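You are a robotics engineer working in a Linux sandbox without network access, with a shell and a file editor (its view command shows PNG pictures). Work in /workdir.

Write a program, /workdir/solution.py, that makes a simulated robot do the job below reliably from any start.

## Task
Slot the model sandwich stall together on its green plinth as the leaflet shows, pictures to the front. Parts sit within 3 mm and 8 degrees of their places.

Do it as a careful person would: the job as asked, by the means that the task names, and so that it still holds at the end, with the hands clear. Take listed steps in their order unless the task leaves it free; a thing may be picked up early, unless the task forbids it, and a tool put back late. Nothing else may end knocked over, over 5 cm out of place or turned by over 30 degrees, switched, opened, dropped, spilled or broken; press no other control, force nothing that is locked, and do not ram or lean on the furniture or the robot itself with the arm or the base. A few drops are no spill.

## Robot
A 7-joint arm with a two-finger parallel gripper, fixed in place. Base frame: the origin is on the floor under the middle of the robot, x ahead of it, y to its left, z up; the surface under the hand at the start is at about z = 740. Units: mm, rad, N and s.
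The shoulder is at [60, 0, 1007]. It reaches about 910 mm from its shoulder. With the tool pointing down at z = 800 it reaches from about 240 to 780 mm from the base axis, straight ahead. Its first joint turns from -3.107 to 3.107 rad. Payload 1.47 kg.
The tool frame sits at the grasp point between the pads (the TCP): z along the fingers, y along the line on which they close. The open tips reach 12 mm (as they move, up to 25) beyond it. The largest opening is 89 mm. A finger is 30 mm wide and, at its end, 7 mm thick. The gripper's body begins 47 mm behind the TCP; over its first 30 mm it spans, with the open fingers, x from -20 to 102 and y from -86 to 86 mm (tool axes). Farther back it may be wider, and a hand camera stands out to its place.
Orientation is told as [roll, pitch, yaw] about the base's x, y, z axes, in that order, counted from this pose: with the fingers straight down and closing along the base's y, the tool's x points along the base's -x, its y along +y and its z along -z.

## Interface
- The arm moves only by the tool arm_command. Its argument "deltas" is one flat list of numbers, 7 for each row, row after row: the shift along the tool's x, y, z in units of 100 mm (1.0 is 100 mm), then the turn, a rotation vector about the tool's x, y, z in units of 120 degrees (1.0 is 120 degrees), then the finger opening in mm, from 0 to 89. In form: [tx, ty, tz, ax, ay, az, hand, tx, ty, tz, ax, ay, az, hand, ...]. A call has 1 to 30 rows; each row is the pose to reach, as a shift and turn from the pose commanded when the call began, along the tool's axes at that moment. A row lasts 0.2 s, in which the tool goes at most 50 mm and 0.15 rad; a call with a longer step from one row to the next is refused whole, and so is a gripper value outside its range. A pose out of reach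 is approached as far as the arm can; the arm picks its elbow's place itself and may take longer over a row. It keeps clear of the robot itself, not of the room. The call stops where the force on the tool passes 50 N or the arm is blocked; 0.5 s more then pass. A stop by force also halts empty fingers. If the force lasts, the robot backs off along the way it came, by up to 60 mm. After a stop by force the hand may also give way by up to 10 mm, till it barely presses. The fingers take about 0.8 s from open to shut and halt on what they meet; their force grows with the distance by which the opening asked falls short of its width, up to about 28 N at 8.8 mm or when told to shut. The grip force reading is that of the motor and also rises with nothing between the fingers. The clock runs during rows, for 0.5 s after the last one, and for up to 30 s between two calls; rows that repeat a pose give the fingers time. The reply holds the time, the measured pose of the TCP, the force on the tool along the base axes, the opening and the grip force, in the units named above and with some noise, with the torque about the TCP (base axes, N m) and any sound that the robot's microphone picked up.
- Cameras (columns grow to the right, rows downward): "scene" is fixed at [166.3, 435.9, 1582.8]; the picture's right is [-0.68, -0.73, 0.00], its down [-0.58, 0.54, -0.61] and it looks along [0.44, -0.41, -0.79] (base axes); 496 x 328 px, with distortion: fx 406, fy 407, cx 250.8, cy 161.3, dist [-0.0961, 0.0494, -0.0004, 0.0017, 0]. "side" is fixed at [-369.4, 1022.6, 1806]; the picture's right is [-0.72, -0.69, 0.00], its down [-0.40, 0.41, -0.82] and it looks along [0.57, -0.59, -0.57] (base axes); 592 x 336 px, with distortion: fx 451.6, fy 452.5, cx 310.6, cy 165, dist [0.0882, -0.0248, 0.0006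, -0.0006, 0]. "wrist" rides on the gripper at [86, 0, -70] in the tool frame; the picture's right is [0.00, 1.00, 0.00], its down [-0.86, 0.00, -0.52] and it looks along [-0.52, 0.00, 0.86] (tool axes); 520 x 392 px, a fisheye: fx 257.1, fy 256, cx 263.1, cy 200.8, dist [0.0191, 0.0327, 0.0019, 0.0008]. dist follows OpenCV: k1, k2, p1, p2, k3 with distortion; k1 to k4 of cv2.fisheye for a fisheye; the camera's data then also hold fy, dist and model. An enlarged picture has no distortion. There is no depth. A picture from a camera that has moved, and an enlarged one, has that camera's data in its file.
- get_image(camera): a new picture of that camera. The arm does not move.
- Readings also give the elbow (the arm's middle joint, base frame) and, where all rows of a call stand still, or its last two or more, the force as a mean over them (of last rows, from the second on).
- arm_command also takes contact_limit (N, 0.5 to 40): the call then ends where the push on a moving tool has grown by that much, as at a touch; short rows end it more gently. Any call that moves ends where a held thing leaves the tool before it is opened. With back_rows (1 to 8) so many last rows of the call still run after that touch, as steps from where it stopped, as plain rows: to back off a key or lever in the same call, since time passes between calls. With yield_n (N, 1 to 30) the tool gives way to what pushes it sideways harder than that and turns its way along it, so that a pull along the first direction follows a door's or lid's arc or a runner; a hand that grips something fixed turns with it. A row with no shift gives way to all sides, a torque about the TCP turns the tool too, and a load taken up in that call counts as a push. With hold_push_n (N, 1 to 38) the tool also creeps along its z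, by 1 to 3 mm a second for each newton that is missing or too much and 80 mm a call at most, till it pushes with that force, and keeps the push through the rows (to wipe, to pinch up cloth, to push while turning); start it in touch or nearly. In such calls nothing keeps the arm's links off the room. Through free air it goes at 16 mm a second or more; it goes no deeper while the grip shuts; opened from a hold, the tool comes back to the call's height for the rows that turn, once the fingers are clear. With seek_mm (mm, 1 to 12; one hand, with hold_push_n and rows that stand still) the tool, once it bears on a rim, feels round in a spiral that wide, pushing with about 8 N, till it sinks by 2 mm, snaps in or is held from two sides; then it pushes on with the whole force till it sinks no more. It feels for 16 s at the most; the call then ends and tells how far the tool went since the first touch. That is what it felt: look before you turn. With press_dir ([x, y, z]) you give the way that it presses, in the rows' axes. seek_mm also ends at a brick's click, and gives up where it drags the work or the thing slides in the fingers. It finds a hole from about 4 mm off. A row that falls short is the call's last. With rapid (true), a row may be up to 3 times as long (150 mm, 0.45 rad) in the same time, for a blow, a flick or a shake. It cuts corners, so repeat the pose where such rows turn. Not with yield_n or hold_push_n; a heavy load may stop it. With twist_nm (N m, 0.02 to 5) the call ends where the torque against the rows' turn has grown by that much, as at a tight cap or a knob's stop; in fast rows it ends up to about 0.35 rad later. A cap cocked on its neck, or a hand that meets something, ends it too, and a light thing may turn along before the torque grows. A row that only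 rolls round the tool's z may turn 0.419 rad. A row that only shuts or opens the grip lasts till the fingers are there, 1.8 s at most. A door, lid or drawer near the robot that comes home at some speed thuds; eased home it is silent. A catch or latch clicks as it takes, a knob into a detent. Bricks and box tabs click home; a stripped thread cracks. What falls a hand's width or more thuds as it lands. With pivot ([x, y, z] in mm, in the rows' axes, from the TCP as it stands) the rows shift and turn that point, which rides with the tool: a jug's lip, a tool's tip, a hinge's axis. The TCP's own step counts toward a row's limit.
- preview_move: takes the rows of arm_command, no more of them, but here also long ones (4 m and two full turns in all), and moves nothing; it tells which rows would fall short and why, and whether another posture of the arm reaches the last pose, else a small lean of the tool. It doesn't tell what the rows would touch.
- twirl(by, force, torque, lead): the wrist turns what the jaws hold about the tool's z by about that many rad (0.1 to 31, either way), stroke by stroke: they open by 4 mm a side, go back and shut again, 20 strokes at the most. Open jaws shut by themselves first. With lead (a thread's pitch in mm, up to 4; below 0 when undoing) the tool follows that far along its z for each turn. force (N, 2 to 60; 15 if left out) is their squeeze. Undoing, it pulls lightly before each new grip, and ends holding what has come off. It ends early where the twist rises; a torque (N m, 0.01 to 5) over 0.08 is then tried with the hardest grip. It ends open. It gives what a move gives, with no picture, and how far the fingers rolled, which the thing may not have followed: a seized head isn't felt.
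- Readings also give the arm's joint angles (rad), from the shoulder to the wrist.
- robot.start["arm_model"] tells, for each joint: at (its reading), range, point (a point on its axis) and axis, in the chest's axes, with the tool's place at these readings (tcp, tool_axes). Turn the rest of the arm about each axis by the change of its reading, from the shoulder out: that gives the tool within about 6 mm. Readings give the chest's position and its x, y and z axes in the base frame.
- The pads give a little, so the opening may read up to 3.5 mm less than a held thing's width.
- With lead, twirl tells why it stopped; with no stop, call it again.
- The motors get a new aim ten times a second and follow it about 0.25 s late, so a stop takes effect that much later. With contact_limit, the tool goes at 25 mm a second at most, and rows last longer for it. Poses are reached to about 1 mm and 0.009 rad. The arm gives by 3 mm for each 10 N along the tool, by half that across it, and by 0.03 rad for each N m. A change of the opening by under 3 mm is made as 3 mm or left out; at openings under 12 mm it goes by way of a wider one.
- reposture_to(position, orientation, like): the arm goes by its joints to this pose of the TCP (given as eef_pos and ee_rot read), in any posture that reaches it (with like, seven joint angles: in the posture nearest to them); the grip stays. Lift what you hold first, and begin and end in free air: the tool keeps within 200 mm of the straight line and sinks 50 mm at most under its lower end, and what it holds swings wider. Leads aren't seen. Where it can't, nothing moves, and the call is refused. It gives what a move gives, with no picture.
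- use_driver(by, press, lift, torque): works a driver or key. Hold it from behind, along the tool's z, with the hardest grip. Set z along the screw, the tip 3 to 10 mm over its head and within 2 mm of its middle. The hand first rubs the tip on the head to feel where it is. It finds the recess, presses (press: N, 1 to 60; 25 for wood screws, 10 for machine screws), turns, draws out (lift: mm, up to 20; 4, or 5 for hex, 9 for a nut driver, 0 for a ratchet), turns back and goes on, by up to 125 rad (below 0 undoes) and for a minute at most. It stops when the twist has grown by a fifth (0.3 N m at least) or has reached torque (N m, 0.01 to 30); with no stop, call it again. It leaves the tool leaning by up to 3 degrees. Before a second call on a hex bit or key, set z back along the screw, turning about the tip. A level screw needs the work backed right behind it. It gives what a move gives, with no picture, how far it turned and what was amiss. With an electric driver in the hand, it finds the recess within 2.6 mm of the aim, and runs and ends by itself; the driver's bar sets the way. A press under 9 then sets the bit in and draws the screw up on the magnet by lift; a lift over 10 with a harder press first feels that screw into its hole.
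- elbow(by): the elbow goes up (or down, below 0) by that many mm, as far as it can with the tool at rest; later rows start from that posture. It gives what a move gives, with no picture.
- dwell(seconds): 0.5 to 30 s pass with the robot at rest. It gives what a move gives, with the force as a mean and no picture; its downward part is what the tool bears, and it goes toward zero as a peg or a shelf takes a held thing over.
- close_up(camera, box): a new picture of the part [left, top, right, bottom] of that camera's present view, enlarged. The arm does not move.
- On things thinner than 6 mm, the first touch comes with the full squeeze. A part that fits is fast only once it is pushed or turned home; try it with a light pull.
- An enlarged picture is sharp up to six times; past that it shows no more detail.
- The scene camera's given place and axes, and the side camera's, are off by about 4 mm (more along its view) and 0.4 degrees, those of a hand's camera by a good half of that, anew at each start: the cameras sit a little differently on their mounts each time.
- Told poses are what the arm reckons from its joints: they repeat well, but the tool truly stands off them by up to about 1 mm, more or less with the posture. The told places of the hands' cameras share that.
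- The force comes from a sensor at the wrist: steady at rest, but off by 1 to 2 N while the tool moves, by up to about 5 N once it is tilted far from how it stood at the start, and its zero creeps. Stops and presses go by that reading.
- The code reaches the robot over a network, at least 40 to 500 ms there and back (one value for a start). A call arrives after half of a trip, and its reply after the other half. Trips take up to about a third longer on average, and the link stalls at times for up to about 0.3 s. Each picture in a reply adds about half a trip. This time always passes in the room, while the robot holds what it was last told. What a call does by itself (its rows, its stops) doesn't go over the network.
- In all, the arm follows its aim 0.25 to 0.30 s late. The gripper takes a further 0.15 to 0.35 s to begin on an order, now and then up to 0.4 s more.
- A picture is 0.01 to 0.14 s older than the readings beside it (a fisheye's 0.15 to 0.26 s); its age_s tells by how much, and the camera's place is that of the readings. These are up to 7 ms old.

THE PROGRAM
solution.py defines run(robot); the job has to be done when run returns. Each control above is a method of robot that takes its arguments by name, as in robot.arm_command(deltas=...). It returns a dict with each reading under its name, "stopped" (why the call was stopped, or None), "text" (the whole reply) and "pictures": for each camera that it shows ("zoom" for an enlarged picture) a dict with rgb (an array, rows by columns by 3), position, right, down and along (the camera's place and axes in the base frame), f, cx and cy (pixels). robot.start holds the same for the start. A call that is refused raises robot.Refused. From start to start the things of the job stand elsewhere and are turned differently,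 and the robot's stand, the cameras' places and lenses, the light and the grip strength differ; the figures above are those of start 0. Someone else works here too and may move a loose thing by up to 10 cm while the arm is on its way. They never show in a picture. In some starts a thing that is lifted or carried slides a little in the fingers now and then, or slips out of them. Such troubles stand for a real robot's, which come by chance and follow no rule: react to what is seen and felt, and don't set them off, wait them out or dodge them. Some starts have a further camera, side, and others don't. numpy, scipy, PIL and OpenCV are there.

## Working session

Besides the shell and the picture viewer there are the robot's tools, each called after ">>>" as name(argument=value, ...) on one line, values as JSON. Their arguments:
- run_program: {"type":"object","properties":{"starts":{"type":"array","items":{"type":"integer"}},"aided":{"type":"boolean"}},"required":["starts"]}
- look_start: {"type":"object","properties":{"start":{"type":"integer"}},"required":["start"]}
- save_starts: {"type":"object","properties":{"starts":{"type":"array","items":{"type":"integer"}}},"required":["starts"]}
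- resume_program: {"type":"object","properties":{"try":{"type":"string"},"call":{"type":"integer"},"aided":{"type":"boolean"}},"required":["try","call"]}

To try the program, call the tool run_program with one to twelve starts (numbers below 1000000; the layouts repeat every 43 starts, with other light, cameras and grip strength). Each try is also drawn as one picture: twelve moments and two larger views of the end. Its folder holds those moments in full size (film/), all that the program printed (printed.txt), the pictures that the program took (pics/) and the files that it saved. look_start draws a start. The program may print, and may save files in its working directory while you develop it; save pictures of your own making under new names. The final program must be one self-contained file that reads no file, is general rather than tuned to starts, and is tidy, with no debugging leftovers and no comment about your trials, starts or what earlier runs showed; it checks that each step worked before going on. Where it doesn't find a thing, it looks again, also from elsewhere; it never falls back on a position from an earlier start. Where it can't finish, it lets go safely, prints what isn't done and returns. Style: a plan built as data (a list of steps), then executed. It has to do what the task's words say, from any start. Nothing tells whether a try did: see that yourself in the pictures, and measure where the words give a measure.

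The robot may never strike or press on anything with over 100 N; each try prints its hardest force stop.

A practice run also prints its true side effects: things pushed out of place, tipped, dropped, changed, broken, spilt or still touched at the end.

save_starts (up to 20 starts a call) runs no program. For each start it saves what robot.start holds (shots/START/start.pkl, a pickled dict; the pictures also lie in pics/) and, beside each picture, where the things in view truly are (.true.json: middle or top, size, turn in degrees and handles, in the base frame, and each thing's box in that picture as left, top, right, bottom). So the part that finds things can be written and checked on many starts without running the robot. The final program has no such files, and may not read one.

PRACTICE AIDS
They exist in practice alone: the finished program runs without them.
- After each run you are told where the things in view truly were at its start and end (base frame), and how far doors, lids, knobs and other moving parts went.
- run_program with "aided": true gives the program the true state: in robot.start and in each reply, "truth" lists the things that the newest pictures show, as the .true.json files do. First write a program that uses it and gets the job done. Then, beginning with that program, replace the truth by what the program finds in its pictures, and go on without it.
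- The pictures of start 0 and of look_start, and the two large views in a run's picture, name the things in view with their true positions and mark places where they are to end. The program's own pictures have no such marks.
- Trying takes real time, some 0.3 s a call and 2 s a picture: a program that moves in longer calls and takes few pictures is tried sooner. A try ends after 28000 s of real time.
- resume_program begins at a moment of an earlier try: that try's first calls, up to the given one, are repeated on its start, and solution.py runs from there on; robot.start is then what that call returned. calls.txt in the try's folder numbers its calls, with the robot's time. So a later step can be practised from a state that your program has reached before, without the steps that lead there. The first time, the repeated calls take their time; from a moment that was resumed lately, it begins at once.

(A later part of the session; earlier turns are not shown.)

```bash
cd /workdir && ls && wc -l src/*.py dev/*.py && cat build.sh && cat src/1_shapes.py src/2_kit.py
```

```text
build.sh
dev
m.png
m2.png
pics
runs
shots
solution.py
src
start0
tru.py
   288 src/1_shapes.py
    97 src/2_kit.py
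   288 src/3_vision.py
   204 src/4_arm.py
    42 src/5_plan.py
   527 src/6_job.py
    52 dev/base.py
    40 dev/fit0.py
    17 dev/g1.py
    35 dev/kin0.py
    18 dev/kin_only.py
    16 dev/lib.py
    10 dev/m2.py
     4 dev/m3.py
     5 dev/m4.py
    17 dev/m5.py
    23 dev/meas.py
    18 dev/rv.py
    16 dev/s2.py
    11 dev/s3.py
    14 dev/show.py
    34 dev/sim.py
    24 dev/survey.py
    31 dev/t1.py
    22 dev/t2.py
    26 dev/t3.py
    15 dev/v0.py
    21 dev/v1.py
    24 dev/v10.py
    14 dev/v11.py
    11 dev/v2.py
    17 dev/v3.py
     6 dev/v4.py
     9 dev/v5.py
    11 dev/v6.py
     6 dev/v7.py
     6 dev/v8.py
     5 dev/v9.py
    84 dev/wrap.py
  2108 total
#!/bin/bash
# ./build.sh [final | extra.py]
cd /workdir; cat src/[0-9]*.py > solution.py
if [ "$1" != final ]; then [ -n "$1" ] && cat "$1" >> solution.py; cat dev/wrap.py >> solution.py; fi
python3 -c "import ast;ast.parse(open('/workdir/solution.py').read())" && wc -l solution.py
"""Slots the model sandwich stall together on its plinth, in the leaflet's order.

Every thing has a model of edges and convex solids. The edges are fitted to enlarged
pictures to tell where it is; the solids tell what hides it and where the hand has room.
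Lengths are in mm and angles in degrees. Poses are 4 x 4 matrices.
"""
import functools
import itertools
from dataclasses import dataclass

import cv2
import numpy as np
from scipy.ndimage import gaussian_filter1d, maximum_filter
from scipy.spatial import ConvexHull
from scipy.spatial.transform import Rotation

norm = np.linalg.norm
UP = np.array([0.0, 0.0, 1.0])


class Trouble(Exception):
    """A step did not work as it should."""


# ---------------------------------------------------------------- poses

def pose(shift=(0, 0, 0), turn=(0, 0, 0)):
    """The pose with this shift and this rotation vector."""
    result = np.eye(4)
    result[:3, :3] = cv2.Rodrigues(np.radians(np.asarray(turn, float)))[0]
    result[:3, 3] = shift
    return result


def at(x, y, z):
    return pose((x, y, z))


def rx(angle):
    return pose(turn=(angle, 0, 0))


def ry(angle):
    return pose(turn=(0, angle, 0))


def rz(angle):
    return pose(turn=(0, 0, angle))


def frame(origin, *axes):
    result = pose(origin)
    result[:3, :3] = Rotation.from_matrix(np.column_stack(axes)).as_matrix()
    return result


def inv(a):
    result = np.eye(4)
    result[:3, :3] = a[:3, :3].T
    result[:3, 3] = -a[:3, 3] @ a[:3, :3]
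    return result


def apply(a, points):
    return np.asarray(points, float) @ a[:3, :3].T + a[:3, 3]


def turn_of(a):
    return Rotation.from_matrix(a[:3, :3]).as_rotvec(degrees=True)


def apart(a, b):
    """The distance and the angle between two poses."""
    return norm(a[:3, 3] - b[:3, 3]), norm(turn_of(inv(a) @ b))


def between(a, b, share):
    step = inv(a) @ b
    return a @ pose(step[:3, 3] * share, turn_of(step) * share)


def unit(v):
    return v / np.maximum(norm(v, axis=-1, keepdims=True), 1e-9)


def angle_between(u, v):
    return np.degrees(np.arccos(np.clip(unit(u) @ unit(v), -1, 1)))


def swing(u, v):
    """The least rotation that takes direction u to direction v."""
    return pose(turn=unit(np.cross(u, v)) * angle_between(u, v))


# ---------------------------------------------------------------- shapes

def along(a, b, spacing, least=2):
    """Points spread evenly between a and b."""
    count = max(least, int(norm(b - a) / spacing))
    return a + np.outer((np.arange(count) + 0.5) / count, b - a)


class Shape:
    """Convex solids, each given by its corners, and the edges that show in pictures.

    An edge is (start, end, dark), where dark points to its darker side or is zero.
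    A turned shape also has a profile of (radius, z), which gives its outline in each view.
    """

    def __init__(self, solids=(), edges=(), profile=()):
        self.solids = [np.array(corners, float) for corners in solids]
        self.edges, self.profile = list(edges), profile

    def __add__(self, other):
        return Shape(self.solids + other.solids, self.edges + other.edges, self.profile)

    def hulls(self):
        return [ConvexHull(corners) for corners in self.solids]

    def planes(self):
        """The faces of all solids, and the index at which each solid's faces begin."""
        faces = [np.unique(hull.equations.round(5), axis=0) for hull in self.hulls]
        return np.vstack(faces), np.cumsum([0] + [len(f) for f in faces[:-1]])

    def skin(self):
        """Points along the creases of the solids."""
        points = list(self.solids)
        for hull in self.hulls:
            for i, k in itertools.product(range(len(hull.simplices)), range(3)):
                j = hull.neighbors[i, k]
                a, b = hull.points[np.delete(hull.simplices[i], k)]
                creased = hull.equations[i, :3] @ hull.equations[j, :3] < 0.999
                if i < j and creased and norm(b - a) > 6:
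                    points.append(along(a, b, max(4.5, norm(b - a) / 14), 1))
        return np.vstack(points)

    def flesh(self):
        """Points spread through the solids."""
        corners = np.vstack(self.solids)
        points = np.random.default_rng(0).uniform(corners.min(0), corners.max(0), (600, 3))
        return points[self.distance(points) < 0][:40].astype(np.float32)

    def centre(self):
        corners = np.vstack(self.solids)
        return (corners.min(0) + corners.max(0)) / 2

    def radius(self):
        return norm(np.vstack(self.solids) - self.centre, axis=1).max()

    def fixed_marks(self):
        return self.marks_of(self.edges)

    @staticmethod
    def marks_of(edges):
        """Rows of point, direction, dark side and edge length, spread along the edges."""
        rows = [np.zeros((0, 10))]
        for a, b, dark in edges:
            points = along(a, b, 1.0)
            rest = np.r_[unit(b - a), dark, norm(b - a)]
            rows.append(np.c_[points, np.tile(rest, (len(points), 1))])
        return np.vstack(rows)

    def marks(self, eye):
        """The marks on the edges, with those on the outline as seen from the eye."""
        limbs = []
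        for (r0, z0), (r1, z1) in zip(self.profile, self.profile[1:]):
            if abs(z1 - z0) < 2.5:
                continue
            reach = (r0 + (r1 - r0) * (eye[2] - z0) / (z1 - z0)) / max(norm(eye[:2]), 1e-6)
            for side in (-1, 1) if abs(reach) < 1 else ():
                w = np.arctan2(eye[1], eye[0]) + side * np.arccos(reach)
                out = np.array([np.cos(w), np.sin(w), 0])
                limbs.append(edge(r0 * out + z0 * UP, r1 * out + z1 * UP))
        return np.vstack([self.fixed_marks, self.marks_of(limbs)])

    def distance(self, points):
        """How far each point is outside the solids, or less near their corners."""
        planes, starts = self.planes
        heights = points @ planes[:, :3].T + planes[:, 3]
        return np.maximum.reduceat(heights, starts, axis=1).min(1)

    def hides(self, eye, points, grow):
        """Which points the solids, grown by that much, hide from the eye."""
        planes, starts = self.planes
        height = planes[:, :3] @ eye + planes[:, 3] - grow
        slope = (points - eye) @ planes[:, :3].T
        slope[slope == 0] = 1e-9
        crossing = -height / slope
        enter = np.maximum.reduceat(np.where(slope < 0, crossing, 0.05), starts, axis=1)
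        leave = np.minimum.reduceat(np.where(slope > 0, crossing, 1.0), starts, axis=1)
        return (np.maximum(enter, 0.05) < np.minimum(leave, 1.0)).any(1)


def edge(start, end, dark=(0, 0, 0)):
    return np.array([start, end, dark], float)


def loop(points, dark=False):
    """The edges round a flat polygon, whose inside may be dark."""
    points = np.array(points, float)
    return [edge(a, b, dark * unit(points.mean(0) - (a + b) / 2))
            for a, b in zip(points, np.roll(points, -1, 0)) if norm(b - a) > 0.5]


def corners(xs, ys, zs):
    return np.array(list(itertools.product(xs, ys, zs)), float)


def oblong(x, y, z, length, width):
    return [(x + i * length / 2, y + j * width / 2, z)
            for i, j in ((-1, -1), (1, -1), (1, 1), (-1, 1))]


def circle(radius, z, sides):
    w = np.arange(sides) * 2 * np.pi / sides
    return np.c_[radius * np.cos(w), radius * np.sin(w), np.full(sides, z)]


def block(length, width, low, high, y=0.0, sharp=True):
    """A box; one with rounded corners shows no upright edges."""
    foot, top = (np.array(oblong(0, y, z, length, width), float) for z in (low, high))
    uprights = [edge(a, b) for a, b in zip(foot, top)] if sharp else []
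    return Shape([np.vstack([foot, top])], loop(foot) + loop(top) + uprights)


def slot(x, y, z, length, width, dark=True):
    return Shape(edges=loop(oblong(x, y, z, length, width), dark))


def plate(*pieces):
    """A 3 mm plate, from the (x, z) of its right half, in convex pieces from the bottom up."""
    half = [point for piece in pieces for point in piece]
    outline = half + [(-x, z) for x, z in reversed(half)]
    front, back = (np.array([(x, y, z) for x, z in outline]) for y in (-1.5, 1.5))
    solids = [np.vstack([corners((-x, x), (-1.5, 1.5), (z,)) for x, z in piece])
              for piece in pieces]
    return Shape(solids, loop(front) + loop(back) + [edge(a, b) for a, b in zip(front, back)])


def foot_tab(length):
    return [(length / 2 - 2, -10), (length / 2, -8), (length / 2, 0)]


def top_tab(length, z):
    return [(length / 2, z), (length / 2, z + 4), (length / 2 - 2, z + 6)]


def turned(*pieces):
    """A round shape, from its (radius, z) in convex pieces from the bottom up."""
    profile = [point for piece in pieces for point in piece]
    solids = [np.vstack([circle(r, z, 12) for r, z in piece]) for piece in pieces]
    rings = [loop(circle(r, z, 24)) for r, z in dict.fromkeys(profile) if r > 3]
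    return Shape(solids, itertools.chain(*rings), profile)


class Thing:
    """A shape at a pose, which is counted from its parent if it has one."""

    def __init__(self, name, shape=None, local=None, parent=None):
        self.name, self.shape, self.local, self.parent = name, shape, local, parent

    def pose_given(self, known):
        """Its pose if the things in known had the poses told there."""
        if self in known:
            return known[self]
        return self.local if self.parent is None else self.parent.pose_given(known) @ self.local

    @property
    def pose(self):
        return self.pose_given({})

    @property
    def centre(self):
        return apply(self.pose, self.shape.centre)

    def rides_on(self, other):
        return self is other or (self.parent is not None and self.parent.rides_on(other))

    def put(self, where, parent=None):
        self.local = where if parent is None else inv(parent.pose) @ where
        self.parent = parent


# ---------------------------------------------------------------- the kit and the hand
# Seen from the front, a part's x goes right, its y back and its z up. Its origin is the
# middle of the face that it stands on; that of the plinth and the board is on top.

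CROWN = [(7.5, 27), (16.5, 29.3), (22, 34.7), (24, 42), (22, 50), (14, 64), (8, 70)]
TRUNK = [(11, 0), (7.5, 27)]
SIDE_WALL = plate(foot_tab(26), [(21, 0), (21, 74)], top_tab(16, 74))
SHAPES = {
    "board": block(560, 260, -16, 0),
    "plinth": (block(210, 120, -16, 0) + slot(-40, 45, 0, 56.5, 3.5)
               + slot(-86.5, 21.5, 0, 3.5, 26.5) + slot(6.5, 21.5, 0, 3.5, 26.5)
               + slot(-40, -2, 0, 42.5, 3.5) + slot(66, 28, 0, 13.5, 3.5)
               + slot(58, -31, 0, 8.5, 8.5) + slot(-78, -42, 0, 18.5, 3.5)),
    "back wall": plate(foot_tab(56), [(48, 0), (48, 74)]),
    "left wall": SIDE_WALL,
    "right wall": SIDE_WALL,
    "dotted panel": plate(foot_tab(42), [(48, 0), (48, 32)], top_tab(36, 32)),
    "counter": block(86, 24, 0, 6, sharp=False) + slot(0, 0, 6, 36.5, 3.5, False),
    "roof": (block(116, 56, 0, 3) + block(50, 13, 3, 13.5) + slot(0, 0, 13.5, 30.5, 3.5)
             + slot(-46.5, 4, 3, 4.2, 17.2, False) + slot(46.5, 4, 3, 4.2, 17.2, False)
             + Shape([corners((-58, 58), (-29.5, -28), (-9, 3))],
                     [edge((-58, -29.5, 3), (58, -29.5, 3))])),
    "sign": plate(foot_tab(30),
                  [(27, 0), (29.8, 1.2), (31, 4), (31, 28), (29.8, 30.8), (27, 32)]),
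    "dark tree": plate(foot_tab(13), TRUNK, CROWN + [(3.4, 71.2), (1.75, 68.5), (1.75, 36)]),
    "pale tree": plate([(1.75, 36), (1.75, 0)] + TRUNK, CROWN + [(0, 72)]),
    "table": (turned([(2.5, -10), (4, -8.3), (4, 0)], [(11, 0), (11, 3), (7, 6)],
                     [(7, 6), (7, 19)], [(17, 19), (16.8, 26.7)])
              + Shape(edges=loop(circle(3.5, 27, 12)))),
    "parasol": turned([(0.5, 0), (2, 3.5), (2, 52)], [(23, 52), (23, 60), (2, 71)],
                      [(2, 71), (3, 73), (0.7, 77)]),
    "chalkboard": plate(foot_tab(18), [(14, 0), (14, 40)]),
}

# The things of one plain colour, as the logarithms of red and of blue over green.
TINTS = {"plinth": (-0.13, -0.5), "table": (0.05, -0.1), "parasol": (0.6, -1.4)}

# How far the things are tilted when they lie loose.
RESTS = {name: (90,) for name in SHAPES} | {
    "plinth": (0,), "counter": (0,), "roof": (0,), "table": (76, 180), "parasol": (51, 67, 90, 144)}

# Let go at this tilt, a round part comes to rest on its side.
SIDE_TILTS = {"table": 100, "parasol": 67}

# The parts board has a holder for each part.
HOLDERS = {
    "plinth": (0, -45, 16), "back wall": (-200, 90, 0), "left wall": (-240, 5, 0),
    "right wall": (240, 90, 0), "dotted panel": (200, 5, 0), "counter": (75, 85, 10),
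    "roof": (-52, 85, 16), "sign": (-200, -80, 0), "dark tree": (165, 90, 0),
    "pale tree": (-160, 5, -12), "table": (195, -80, 0), "parasol": (253, -80, -12),
    "chalkboard": (145, -80, 0),
}

# The bench under the board, and the room behind it in which the leaflet stands.
SURROUNDINGS = Shape([
    corners((-1500, 1500), (-1500, 1500), (-100, -16)),
    np.vstack([corners((-330, 330), (138, 500), (-16,)), corners((-330, 330), (235, 500), (270,))]),
])


def tip_of(gap):
    """How far the fingertips reach beyond the TCP."""
    return np.interp(gap, (24, 36, 48, 62, 89), (25, 24.7, 23.4, 20.9, 12.4))


def prism(half_width, side, *outline):
    """The corners of a link of the gripper, from its (y, z) outline."""
    return [(x, side * y, z) for x in (-half_width, half_width) for y, z in outline]


@functools.lru_cache(maxsize=None)
def hand_shape(gap):
    """The fingers, the gripper's body, its camera and the wrist, in the tool frame."""
    tip, inner = tip_of(gap), gap / 2
    outer, back, joint = inner + 6.5, inner + 13.3, (inner + 30.5, tip - 56.5)
    out, high = (np.interp(gap, (3, 36, 60, 89), sizes)
                 for sizes in ((55, 69, 78, 87), (-37.5, -45.5, -52, -62)))
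    solids = []
    for side in (-1, 1):
        solids += [
            prism(15.5, side, (inner, tip - 40), (inner, tip - 2), (outer, tip - 2), (outer, tip - 40))
            + prism(13.5, side, (inner, tip), (outer, tip)),
            prism(8, side, (outer, tip - 42), (outer, tip - 9), (back, tip - 9), (back, tip - 42)),
            prism(14, side, (inner + 1, tip - 42), (inner + 17, tip - 44), (inner + 19, -50), (5, -50)),
            prism(8.5, side, (back + 1, tip - 41), joint, (back, tip - 60)),
            prism(6.5, side, joint, (out, high), (out, high - 6), (45, high - 22)),
        ]
    solids += [
        np.vstack([corners((-22, 29), (-53, 53), (-47,)), corners((-37, 37), (-53, 53), (-155,))]),
        corners((-57, -25), (-16, 16), (-80, -122)),
        prism(13, 1, (77, -76), (97, -65), (110, -88), (90, -100)) @ np.eye(3)[[1, 0, 2]],
        prism(6, 1, (90, -85), (90, -100), (30, -115), (30, -130)) @ np.eye(3)[[1, 0, 2]],
        np.vstack([circle(42, -155, 8), circle(55, -290, 8)]),
    ]
    return Shape(solids)
```

```bash
cd /workdir && cat src/3_vision.py src/5_plan.py
```

```text
# ---------------------------------------------------------------- vision

def told_pose(picture):
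    return frame(picture["position"], picture["right"], picture["down"], picture["along"])


def pixels(lens, points):
    """Where points, given in a camera's frame, show in its picture."""
    x, y, z = np.moveaxis(points, -1, 0)
    if lens.get("model") == "fisheye":
        r = np.hypot(x, y) + 1e-9
        w = np.arctan2(r, z)
        scale = w * np.polyval([*lens["dist"][::-1], 1], w * w) / r
    else:
        scale = 1 / np.maximum(z, 1.0)
        if lens.get("model") == "radial":
            k1, k2 = lens["dist"][:2]
            scale = scale * np.polyval([k2, k1, 1], np.minimum((x * x + y * y) * scale**2, 1))
    return np.stack([lens["f"] * scale * x + lens["cx"],
                     lens.get("fy", lens["f"]) * scale * y + lens["cy"]], -1)


class View:
    """A picture, its camera, and how the hand stood when it was taken."""

    def __init__(self, picture, camera, hand):
        self.lens, self.camera = picture, camera
        self.hand, self.hand_shape, self.known = hand, hand.shape, {hand: hand.pose}
        self.rgb = np.ascontiguousarray(picture["rgb"], np.float32)
        self.size = np.array(self.rgb.shape[1::-1])
        grain = self.rgb - cv2.GaussianBlur(self.rgb, (0, 0), 1.5)
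        self.faint = 0.35 + 0.4 * np.median(abs(grain))

    def where(self, thing):
        return thing.pose_given(self.known)

    def shape_of(self, thing):
        return self.hand_shape if thing is self.hand else thing.shape

    @property
    def eye(self):
        return self.where(self.camera)[:3, 3]

    def project(self, points):
        return pixels(self.lens, apply(inv(self.where(self.camera)), points))

    def inside(self, spots, border):
        return ((spots > border) & (spots < self.size - 1 - border)).all(-1)

    def hidden(self, points, owner, things):
        """Which of a thing's points lie behind itself, or behind or next to another thing."""
        result = np.zeros(len(points), bool)
        for thing in things if len(points) else ():
            back = inv(self.where(thing))
            grow = -0.15 if thing is owner else 1.3
            result |= self.shape_of(thing).hides(apply(back, self.eye), apply(back, points), grow)
        return result

    def marks(self, thing, things, most):
        """The visible marks of a thing: their points, directions and dark sides."""
        where = self.where(thing)
        marks = self.shape_of(thing).marks(apply(inv(where), self.eye))
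        points = apply(where, marks[:, :3])
        ways, darks = marks[:, 3:6] @ where[:3, :3].T, marks[:, 6:9] @ where[:3, :3].T
        spots = self.project(points)
        stride = norm(self.project(points + ways) - spots, axis=1)
        keep = self.inside(spots, 4) & (stride * marks[:, 9] > 3.5)
        keep[keep] = ~self.hidden(points[keep], thing, things)
        weight = keep * stride * np.clip(15 / marks[:, 9], 1, 1 if thing.shape.profile else 4)
        count = np.floor(np.cumsum(weight) / max(5.0, weight.sum() / most))
        keep &= np.diff(count, prepend=0) > 0
        return points[keep], ways[keep], darks[keep]

    def edges_across(self, points, ways, darks, span):
        """For each mark, the picture's edges within span pixels across it.

        Returns their offsets and strengths, and how the mark's own offset grows as it moves.
        """
        spots = self.project(points)
        tangent = unit(self.project(points + 0.1 * ways) - spots)
        normal = tangent[:, ::-1] * (1, -1)
        growth = np.stack([((self.project(points + 0.1 * axis) - spots) * normal).sum(1) / 0.1
                           for axis in np.eye(3)], 1)
        steps = np.arange(-span - 3, span + 3.1, 0.5)
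        grid = (spots[:, None, None] + steps[:, None] * normal[:, None, None]
                + np.arange(-2, 3)[:, None, None] * 1.2 * tangent[:, None, None])
        flat = grid.reshape(len(spots), -1, 2).astype(np.float32)
        colours = cv2.remap(self.rgb, flat, None, cv2.INTER_LINEAR, None, cv2.BORDER_REPLICATE)
        profile = colours.reshape(*grid.shape[:3], 3).mean(1)
        slope = 2 * gaussian_filter1d(profile, 2.2, axis=1, order=1, mode="nearest")
        grey = slope.mean(2)
        steep = np.sqrt(grey**2 + 4 * slope.var(2))
        wrong_way = grey * (growth * darks).sum(1)[:, None] > 0
        left, mid, right = steep[:, :-2], steep[:, 1:-1], steep[:, 2:]
        peak = (mid > left) & (mid >= right) & ~wrong_way[:, 1:-1] & (mid > self.faint)
        offsets = steps[1:-1] + 0.25 * (right - left) / np.maximum(2 * mid - left - right, 1e-6)
        strengths = peak * mid**2 / (mid**2 + (3 * self.faint)**2) * (1 + 0.1 * np.log1p(mid))
        best = np.argsort(-strengths, axis=1)[:, :max(3, int(span / 3))]
        return (np.take_along_axis(offsets, best, 1), np.take_along_axis(strengths, best, 1),
                growth)


def pivot_of(thing):
    return np.zeros(3) if thing.shape is None else thing.shape.centre


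def gather(views, shown, free, things, span):
    """The edges near all visible marks, and how the marks move with the free things."""
    found = []
    for view, thing in itertools.product(views, shown):
        points, ways, darks = view.marks(thing, things, 400 // len(views) ** 0.5)
        if not len(points):
            continue
        growth = view.edges_across(points, ways, darks, 1)[2]
        columns = []
        for mover, spread in free.items():
            where = view.where(mover)
            sign = int(thing.rides_on(mover)) - int(view.camera.rides_on(mover))
            lever = np.radians(np.cross(points - apply(where, pivot_of(mover)), growth))
            columns.append(sign * np.c_[growth @ where[:3, :3], lever @ where[:3, :3]] * spread)
        found.append((view, points, ways, darks, np.hstack(columns)))
    if not found:
        return None
    motion = np.vstack([f[4] for f in found])
    span = span or int(np.clip(2.7 * np.percentile(norm(motion, axis=1), 90), 6, 110))
    edges = [view.edges_across(points, ways, darks, span) for view, points, ways, darks, _ in found]
    return np.vstack([e[0] for e in edges]), np.vstack([e[1] for e in edges]), motion, span


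def matches(offsets, strengths, shifts, blur):
    """For marks shifted so, the weight of the best edge for each, and that edge's offset."""
    weights = strengths / (1 + ((offsets - shifts[..., None]) / blur) ** 2) ** 2
    best = weights.argmax(-1)
    return weights.max(-1), offsets[np.arange(len(offsets)), best]


def climb(offsets, strengths, motion, guesses, moved, blurs):
    """Improves each guess, a move in units of the spreads; returns the best of them."""
    worth = min(1.0, 60 / len(motion))
    for blur in blurs:
        weights, goals = matches(offsets, strengths, guesses @ motion.T, blur)
        pull = (weights * 4 * worth / (blur**2 + 5))[..., None] * motion
        stiffness = pull.transpose(0, 2, 1) @ motion + np.eye(len(moved))
        guesses = np.linalg.solve(stiffness, ((goals[:, None] @ pull)[:, 0] - moved)[..., None])[..., 0]
    weights = matches(offsets, strengths, guesses @ motion.T, 2.0)[0]
    return guesses[np.argmax(worth * weights.sum(1) - 0.5 * ((guesses + moved) ** 2).sum(1))]


def likely_moves(offsets, strengths, motion, span):
    """The most promising of many random moves, and the blur that they are good to."""
    blur = max(2.0, span / 12)
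    shifts = np.arange(-span, span + 1.0)
    table = matches(offsets, strengths, np.repeat(shifts[:, None], len(motion), 1), 1.5 * blur)[0]
    table[[0, -1]] = 0
    random = np.random.default_rng(0)
    guesses = random.normal(size=(4000, motion.shape[1])) * random.uniform(0.2, 1.3, (4000, 1))
    for scatter in (0.25, 0.1, 0.0):
        rows = np.clip(np.rint(guesses @ motion.T) + span, 0, 2 * span).astype(int)
        score = (table[rows, np.arange(len(motion))].sum(1) * min(1.0, 60 / len(motion))
                 - 0.5 * (guesses**2).sum(1))
        best = guesses[np.argsort(-score)[:40]]
        if not scatter:
            return np.vstack([best[:20], np.zeros(motion.shape[1])]), blur
        guesses = np.repeat(best, 50, 0)
        guesses[1::2] += scatter * random.normal(size=guesses[1::2].shape)
        guesses = np.unique(guesses, axis=0)


def fit(views, shown, free, things):
    """Moves the free things till the edges of the shown ones match the pictures.

    free tells for each thing how far it may be off, along and about its own axes.
    Returns the share of the visible marks that then lie on an edge.
    """
    moved = np.zeros(6 * len(free))
    for span in (None, 7, 4, 4):
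        gathered = gather(views, shown, free, things, span)
        if gathered is None or len(gathered[0]) < 12:
            return 0.0
        offsets, strengths, motion, reach = gathered
        if span is None:
            guesses, blur = likely_moves(offsets, strengths, motion, reach)
            blurs = np.geomspace(1.5 * blur, 1.5, 8)
        else:
            guesses, blurs = np.zeros((1, len(moved))), np.geomspace(span / 2.5, 1.0, 5)
        step = climb(offsets, strengths, motion, guesses, moved, blurs)
        moved += step
        for (thing, spread), part in zip(free.items(), step.reshape(-1, 6)):
            pivot, change = pivot_of(thing), part * spread
            thing.local = thing.local @ pose(pivot + change[:3], change[3:]) @ pose(-pivot)
    return float(np.mean(matches(offsets, strengths, motion @ step, 2.0)[0] > 0.3))


def edge_maps(view, slack):
    """For eight directions, how well an edge runs so within slack pixels of each place."""
    smooth = cv2.GaussianBlur(view.rgb, (0, 0), 0.9)
    dx, dy = (cv2.Sobel(smooth, cv2.CV_32F, *order) / 8 for order in ((1, 0), (0, 1)))
    tensor = ((dx + 1j * dy) ** 2).mean(2)
    strength = abs(tensor) / (abs(tensor) + (3 * view.faint) ** 2)
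    maps = [strength * np.exp(3 * (np.cos(np.angle(-tensor) - k * np.pi / 4) - 1)) for k in range(8)]
    maps = [cv2.GaussianBlur(maximum_filter(m, 2 * slack + 1), (0, 0), 0.7 * slack) for m in maps]
    return np.array(maps) - 0.6 * cv2.GaussianBlur(np.mean(maps, 0), (0, 0), 3 * slack)


def tints(rgb):
    """The logarithms of red and of blue over green."""
    logs = np.log(cv2.GaussianBlur(rgb, (0, 0), 1.2) + 4)
    return logs[..., ::2] - logs[..., 1:2]


def likeness(view, thing, size):
    """How much each pixel stands out from what is round it, and has the thing's tint."""
    ground = cv2.medianBlur(view.rgb.astype(np.uint8), min(255, int(2.2 * size) | 1))
    change = np.log((cv2.GaussianBlur(view.rgb, (0, 0), 1.0) + 4) / (ground + 4.0))
    shadow = np.clip(change.mean(2, keepdims=True), -0.3, 0)
    odd = 1 - np.exp(-((change - shadow) ** 2).sum(2) / 0.2**2)
    if thing.name not in TINTS:
        return odd
    tint = np.array(TINTS[thing.name])
    return odd * np.exp(-((tints(view.rgb) - tint) ** 2).sum(2) / (0.35 + 0.3 * norm(tint)) ** 2)


def search(view, thing, rests, places, gap, most):
    """Scores and poses, that gap apart, for a thing in one of the rests at one of the places."""
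    camera, shape = view.where(view.camera), thing.shape
    places = places[view.inside(view.project(places), 3)]
    if not len(places):
        return []
    scale = view.lens["f"] / np.median(norm(places - view.eye, axis=1))
    maps = edge_maps(view, max(1, round(scale * max(1.5, shape.radius / 25))))
    alike = likeness(view, thing, 2 * scale * shape.radius)

    def lookup(points):
        found = np.rint(pixels(view.lens, points)).astype(int)
        return np.clip(found, 0, view.size - 1).T[::-1]

    seen = apply(inv(camera), places).astype(np.float32)
    promise = cv2.blur(alike, (int(2 * scale * shape.radius) | 1,) * 2)[tuple(lookup(seen))]
    keep = promise > 0.1 * min(0.3, promise.max())
    places, seen = places[keep], seen[keep]
    cells = np.unique(np.floor(places[:, :2] / 120), axis=0, return_inverse=True)[1].ravel()
    found = []
    for cell, rest in itertools.product(np.unique(cells), rests):
        here = np.flatnonzero(cells == cell)
        middle, turn = places[here].mean(0), (rest[:3, :3].T @ camera[:3, :3]).astype(np.float32)
        origins = seen[here, None] + (rest[:3, 3] @ camera[:3, :3]).astype(np.float32)
        body = alike[tuple(lookup(origins + shape.flesh @ turn))].mean(0)
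        good = np.argsort(-body)[:400]
        eye = apply(inv(rest), view.eye - middle)
        marks = shape.marks(eye)
        marks = marks[::max(1, len(marks) // 160)]
        marks = marks[~shape.hides(eye, marks[:, :3], -0.15)]
        points = middle + apply(rest, marks[:, :3])
        ways = view.project(points + marks[:, 3:6] @ rest[:3, :3].T) - view.project(points)
        bins = np.rint(np.arctan2(ways[:, 1], ways[:, 0]) * 8 / np.pi).astype(int) % 8
        rows, columns = lookup(origins[good] + marks[:, :3].astype(np.float32) @ turn)
        score = np.average(maps[bins[:, None], rows, columns], 0, norm(ways, axis=1)) * body[good]
        found += [(score[k], pose(places[here[good[k]]]) @ rest) for k in np.argsort(-score)[:2]]
    best = []
    for score, where in sorted(found, key=lambda item: -item[0]):
        if len(best) < most and all(mismatch(shape, where, other) > gap for _, other in best):
            best.append((score, where))
    return best


def mismatch(shape, a, b):
    """How far apart the ends of a shape are in two poses."""
    x = 0 if shape.profile else shape.radius
    points = shape.centre + corners((-x, x), (0,), (-shape.radius, shape.radius)) * 0.7
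    return norm(apply(a, points) - apply(b, points), axis=1).max()


def lying(shape, tilts, step):
    """The shape tilted so and turned all round, resting on z = 0 with its centre over the origin."""
    result = []
    for tilt in tilts:
        x, y, _ = apply(rx(tilt), shape.centre)
        rest = at(-x, -y, -apply(rx(tilt), shape.skin)[:, 2].min()) @ rx(tilt)
        turns = [0] if shape.profile and tilt % 180 == 0 else range(0, 360, step)
        result += [rz(turn) @ rest for turn in turns]
    return result


def grid(centre, reach, step):
    steps = np.arange(-reach, reach + 0.1, step)
    return centre + corners(steps, steps, (0,))


# ---------------------------------------------------------------- the plan

@dataclass(frozen=True)
class Step:
    """One picture of the leaflet."""
    part: str
    onto: tuple         # the things that take it
    place: tuple        # where it ends, in the plinth's frame
    turns: tuple        # the ways it may face
    depth: float        # how far it slides in
    aside: tuple        # where it waits for a look at both halves of the joint
    holds: tuple        # where the pads may take it: (x, z, width), the best first
    play: tuple = (1.5, 0.3)    # how far off along its x and y it still goes in


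ANY = tuple(range(0, 360, 15))
PLAN = [
    Step("back wall", ("plinth",), (-40, 45, 0), (0,), 10, (0, -9),
         ((0, 60, 3), (15, 60, 3), (-15, 60, 3))),
    Step("left wall", ("plinth",), (-86.5, 21.5, 0), (-90, 90), 10, (-13, -4), ((0, 63, 3),)),
    Step("right wall", ("plinth",), (6.5, 21.5, 0), (90, -90), 10, (13, -4), ((0, 63, 3),)),
    Step("dotted panel", ("plinth",), (-40, -2, 0), (0,), 10, (0, -10),
         ((0, 24, 3), (0, 28, 3), (0, 32, 3))),
    Step("counter", ("dotted panel",), (-40, -2, 32), (0,), 6, (0, -24), ((0, 5, 24),)),
    Step("roof", ("left wall", "right wall"), (-40, 17.5, 74), (0,), 6, (0, -45),
         ((0, 13, 13), (0, 14.3, 13)), (0.6, 1.5)),
    Step("sign", ("roof",), (-40, 17.5, 87.5), (0,), 10, (0, -10), ((0, 20, 3),)),
    Step("dark tree", ("plinth",), (66, 28, 0), (0,), 10, (0, -9), ((0, 44, 3), (0, 52, 3))),
    Step("pale tree", ("dark tree",), (66, 28, 0), (90, -90), 72, (0, -14),
         ((20.5, 50, 3), (-20.5, 50, 3)), (0.5, 0.8)),
    Step("table", ("plinth",), (58, -31, 0), ANY, 10, (0, -26),
         ((0, 23, 34), (0, 1.5, 22)), (1.0, 1.0)),
    Step("parasol", ("table",), (58, -31, 7), ANY, 20, (0, -12), ((0, 56, 46),), (1.5, 1.5)),
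    Step("chalkboard", ("plinth",), (-78, -42, 0), (0,), 10, (0, -9),
         ((0, 30, 3), (-4, 39, 3))),
]

# The height on each thing at which it takes another part.
MOUTHS = {"plinth": 0, "dotted panel": 38, "left wall": 80, "right wall": 80, "roof": 13.5,
          "dark tree": 50, "table": 27}
```

```bash
cd /workdir && cat src/4_arm.py
```

```text
# ---------------------------------------------------------------- the arm

DOWN = ry(180)


class Chain:
    """The arm's joints, as its model tells them."""

    def __init__(self, start):
        model = start["arm_model"]
        chest = frame(start["chest position"], *start["chest axes"])
        self.zero = np.array(model["at"])
        self.points = apply(chest, model["point"])
        self.axes = unit(np.array(model["axis"]) @ chest[:3, :3].T)
        self.tool = chest @ frame(model["tcp"], *model["tool_axes"])
        self.low, self.high = (np.array(model["range"]) + (0.15, -0.15)).T
        self.low[[3, 5]] = 0.6, 0.25

    def forward(self, joints):
        """The tool's pose, and a point on each joint's axis with that axis."""
        where, points, axes = np.eye(4), [], []
        for point, axis, angle in zip(self.points, self.axes, np.degrees(joints - self.zero)):
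            points.append(apply(where, point))
            axes.append(where[:3, :3] @ axis)
            joint = pose(turn=axis * angle)
            joint[:3, 3] = point - joint[:3, :3] @ point
            where = where @ joint
        return where @ self.tool, np.array(points), np.array(axes)

    def solve(self, goal, like=None):
        """Joint angles for a tool pose, or None; like the given ones, or with the elbow up."""
        heading = np.arctan2(*(goal[1::-1, 3] - self.points[0, 1::-1]))
        level = swing(goal[:3, 2], -UP) @ goal
        roll = (heading - np.arctan2(level[1, 0], level[0, 0]) + np.pi) % (2 * np.pi) - np.pi
        joints = np.array([heading, 0.4, 0, 1.5, 0, 1.2, roll]) if like is None else like
        low, high = np.minimum(self.low, joints - 0.1), np.maximum(self.high, joints + 0.1)
        if like is None:
            low, high = self.low, self.high
        for _ in range(30):
            joints = np.clip(joints, low, high)
            tool, points, axes = self.forward(joints)
            miss = np.r_[goal[:3, 3] - tool[:3, 3], 300 * np.radians(turn_of(goal @ inv(tool)))]
            if norm(miss) < 0.2:
                return joints
            slopes = np.vstack([np.cross(axes, tool[:3, 3] - points).T, 300 * axes.T])
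            slopes[:, 2] = 0
            step = np.linalg.solve(slopes.T @ slopes + 30 * np.eye(7), slopes.T @ miss)
            joints = joints + step * min(1.0, 0.5 / abs(step).max())
        return None


class Arm:
    """Moves the hand, and keeps the thing that stands for it where the hand is."""

    def __init__(self, robot):
        self.robot, self.chain = robot, Chain(robot.start)
        self.hand = Thing("hand")
        self.trim = np.eye(4)
        self.read(robot.start)
        self.opening = min(89.0, self.gap)
        self.lenses = robot.start["pictures"]
        self.cameras = {name: Thing(name, local=told_pose(lens))
                        for name, lens in self.lenses.items()}
        self.mount = inv(self.chain.tool) @ self.cameras["wrist"].local
        self.cameras["wrist"] = Thing("wrist", local=self.mount, parent=self.hand)

    @property
    def pose(self):
        return self.hand.local

    def read(self, reply):
        self.told = pose(reply["eef_pos"])
        self.told[:3, :3] = Rotation.from_euler("xyz", reply["ee_rot"]).as_matrix() @ DOWN[:3, :3]
        self.hand.local = self.told @ self.trim
        self.gap = float(reply["finger_gap"])
        self.hand.shape = hand_shape(round(2 * self.gap) / 2)
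        self.joints = np.array(reply["joint angles"], float)
        self.force = np.array(reply["ft_force"], float)
        self.stopped = reply["stopped"]

    def follow(self, path, rest=2, **options):
        """Runs through the poses and rests at the last; tells whether nothing stopped that."""
        path = list(path) + [path[-1]] * rest
        while path:
            back, deltas = inv(self.pose), []
            while path and len(deltas) < 7 * 30 and norm(turn_of(back @ path[0])) < 165:
                step = back @ path.pop(0)
                deltas += [*step[:3, 3] / 100, *turn_of(step) / 120, self.opening]
            self.read(self.robot.arm_command(deltas=[float(d) for d in deltas], **options))
            if self.stopped:
                return False
        return True

    def line(self, goal, step=12.0, **options):
        """Goes straight to a pose, by that many mm a row."""
        distance, angle = apart(self.pose, goal)
        count = int(np.ceil(max(distance / step, angle / 5, 1)))
        return self.follow([between(self.pose, goal, (k + 1) / count) for k in range(count)],
                           **options)

    def shift(self, by, **options):
        return self.line(pose(by) @ self.pose, **options)

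    def fingers(self, opening):
        self.opening = float(np.clip(opening, 0, 89))
        self.follow([self.pose], rest=3)

    def look(self, points, camera="wrist"):
        """An enlarged picture that takes in the points."""
        lens = self.lenses[camera]
        spots = pixels(lens, apply(inv(self.cameras[camera].pose), points))
        size = np.array(lens["rgb"].shape[1::-1])
        low, high = np.clip(spots.min(0), 0, size), np.clip(spots.max(0), 0, size)
        half = np.minimum(max(*(high - low) / 2, size[0] / 12), size / 2)
        middle = np.clip((low + high) / 2, half, size - half)
        box = [int(round(v)) for v in (*(middle - half), *(middle + half))]
        picture = self.robot.close_up(camera=camera, box=box)["pictures"]["zoom"]
        if camera == "wrist":
            self.hand.local = told_pose(picture) @ inv(self.mount)
            self.trim = inv(self.told) @ self.hand.local
        return View(picture, self.cameras[camera], self.hand)


class Room:
    """Tells how much room the hand and its load have among things that stand still."""

    def __init__(self, things):
        self.obstacles = [(thing.shape, thing.pose) for thing in things]

    def around(self, shape, where, enough):
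        least = enough
        for other, place in self.obstacles:
            there = inv(place) @ where
            if shape.distance(apply(inv(there), [other.centre]))[0] - other.radius < least:
                least = min(least, other.distance(apply(there, shape.skin)).min(),
                            shape.distance(apply(inv(there), other.skin)).min())
                if least < -1:
                    break
        return least

    def left(self, where, gap, load=None, enough=40.0):
        """The least distance to a thing, with the hand at this pose and opening."""
        least = self.around(hand_shape(round(gap)), where, enough)
        if load is not None and least > -1:
            least = self.around(load.shape, pose(-6 * UP) @ where @ load.local, least)
        return least


def ladder(chain, where, like):
    """Heights and joint angles on the way up from a pose, drawn in as far as reach needs."""
    inward, draw, rungs = -unit(where[:3, 3] * (1, 1, 0)), 0, []
    for rise in (15, 30, 55, 80, 110, 150, 200, 260):
        for draw in range(draw, 200, 10):
            joints = chain.solve(pose(UP * rise + draw * inward) @ where, like)
            if joints is not None:
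                rungs.append((where[2, 3] + rise, joints))
                break
    return rungs


def rows_through(chain, stops, room, gap, load, margin):
    """Rows along straight lines in joint space, shorter near things, or None if too near."""
    ends = [chain.forward(joints)[0] for joints in (stops[0], stops[-1])]
    tight = [min(4.0, room.left(end, gap, load)) - 1.0 for end in ends]
    rows = [ends[0]]
    for a, b in zip(stops, stops[1:]):
        share = 0.0
        pace = max(np.multiply(apart(chain.forward(a)[0], chain.forward(b)[0]), (1.2, 6)).max(),
                   300 * abs(b - a).max(), 1e-6)
        free = room.left(rows[-1], gap, load)
        while share < 1:
            share = min(1.0, share + np.clip(1.1 * free, 7, 40) / pace)
            rows.append(chain.forward(a + share * (b - a))[0])
            free = room.left(rows[-1], gap, load)
            near = (t + margin / 70 * apart(rows[-1], end)[0] for t, end in zip(tight, ends))
            if free < min(margin, *near):
                return None
    return rows[1:]


def route(arm, goal, room, gap, load):
    """Rows that take the hand to the goal over whatever is in the way, or None."""
    joints = arm.chain.solve(goal)
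    if joints is None:
        return None
    up, down = ladder(arm.chain, arm.pose, arm.joints), ladder(arm.chain, goal, joints)[::-1]
    heights = [0] + sorted(height for height, _ in up + down)
    for margin, top in itertools.product((16, 7), heights):
        stops = [arm.joints, *(rung for height, rung in up + down if height <= top), joints]
        rows = rows_through(arm.chain, stops, room, gap, load, margin)
        if rows:
            return evened([arm.pose, *rows[:-1], goal])
    return None


def evened(path):
    """The path after its first pose, with no step too long for a row."""
    rows = []
    for a, b in zip(path, path[1:]):
        count = int(np.ceil(max(*np.divide(apart(a, b), (45, 8)), 1)))
        rows += [between(a, b, (k + 1) / count) for k in range(count)]
    return rows
```

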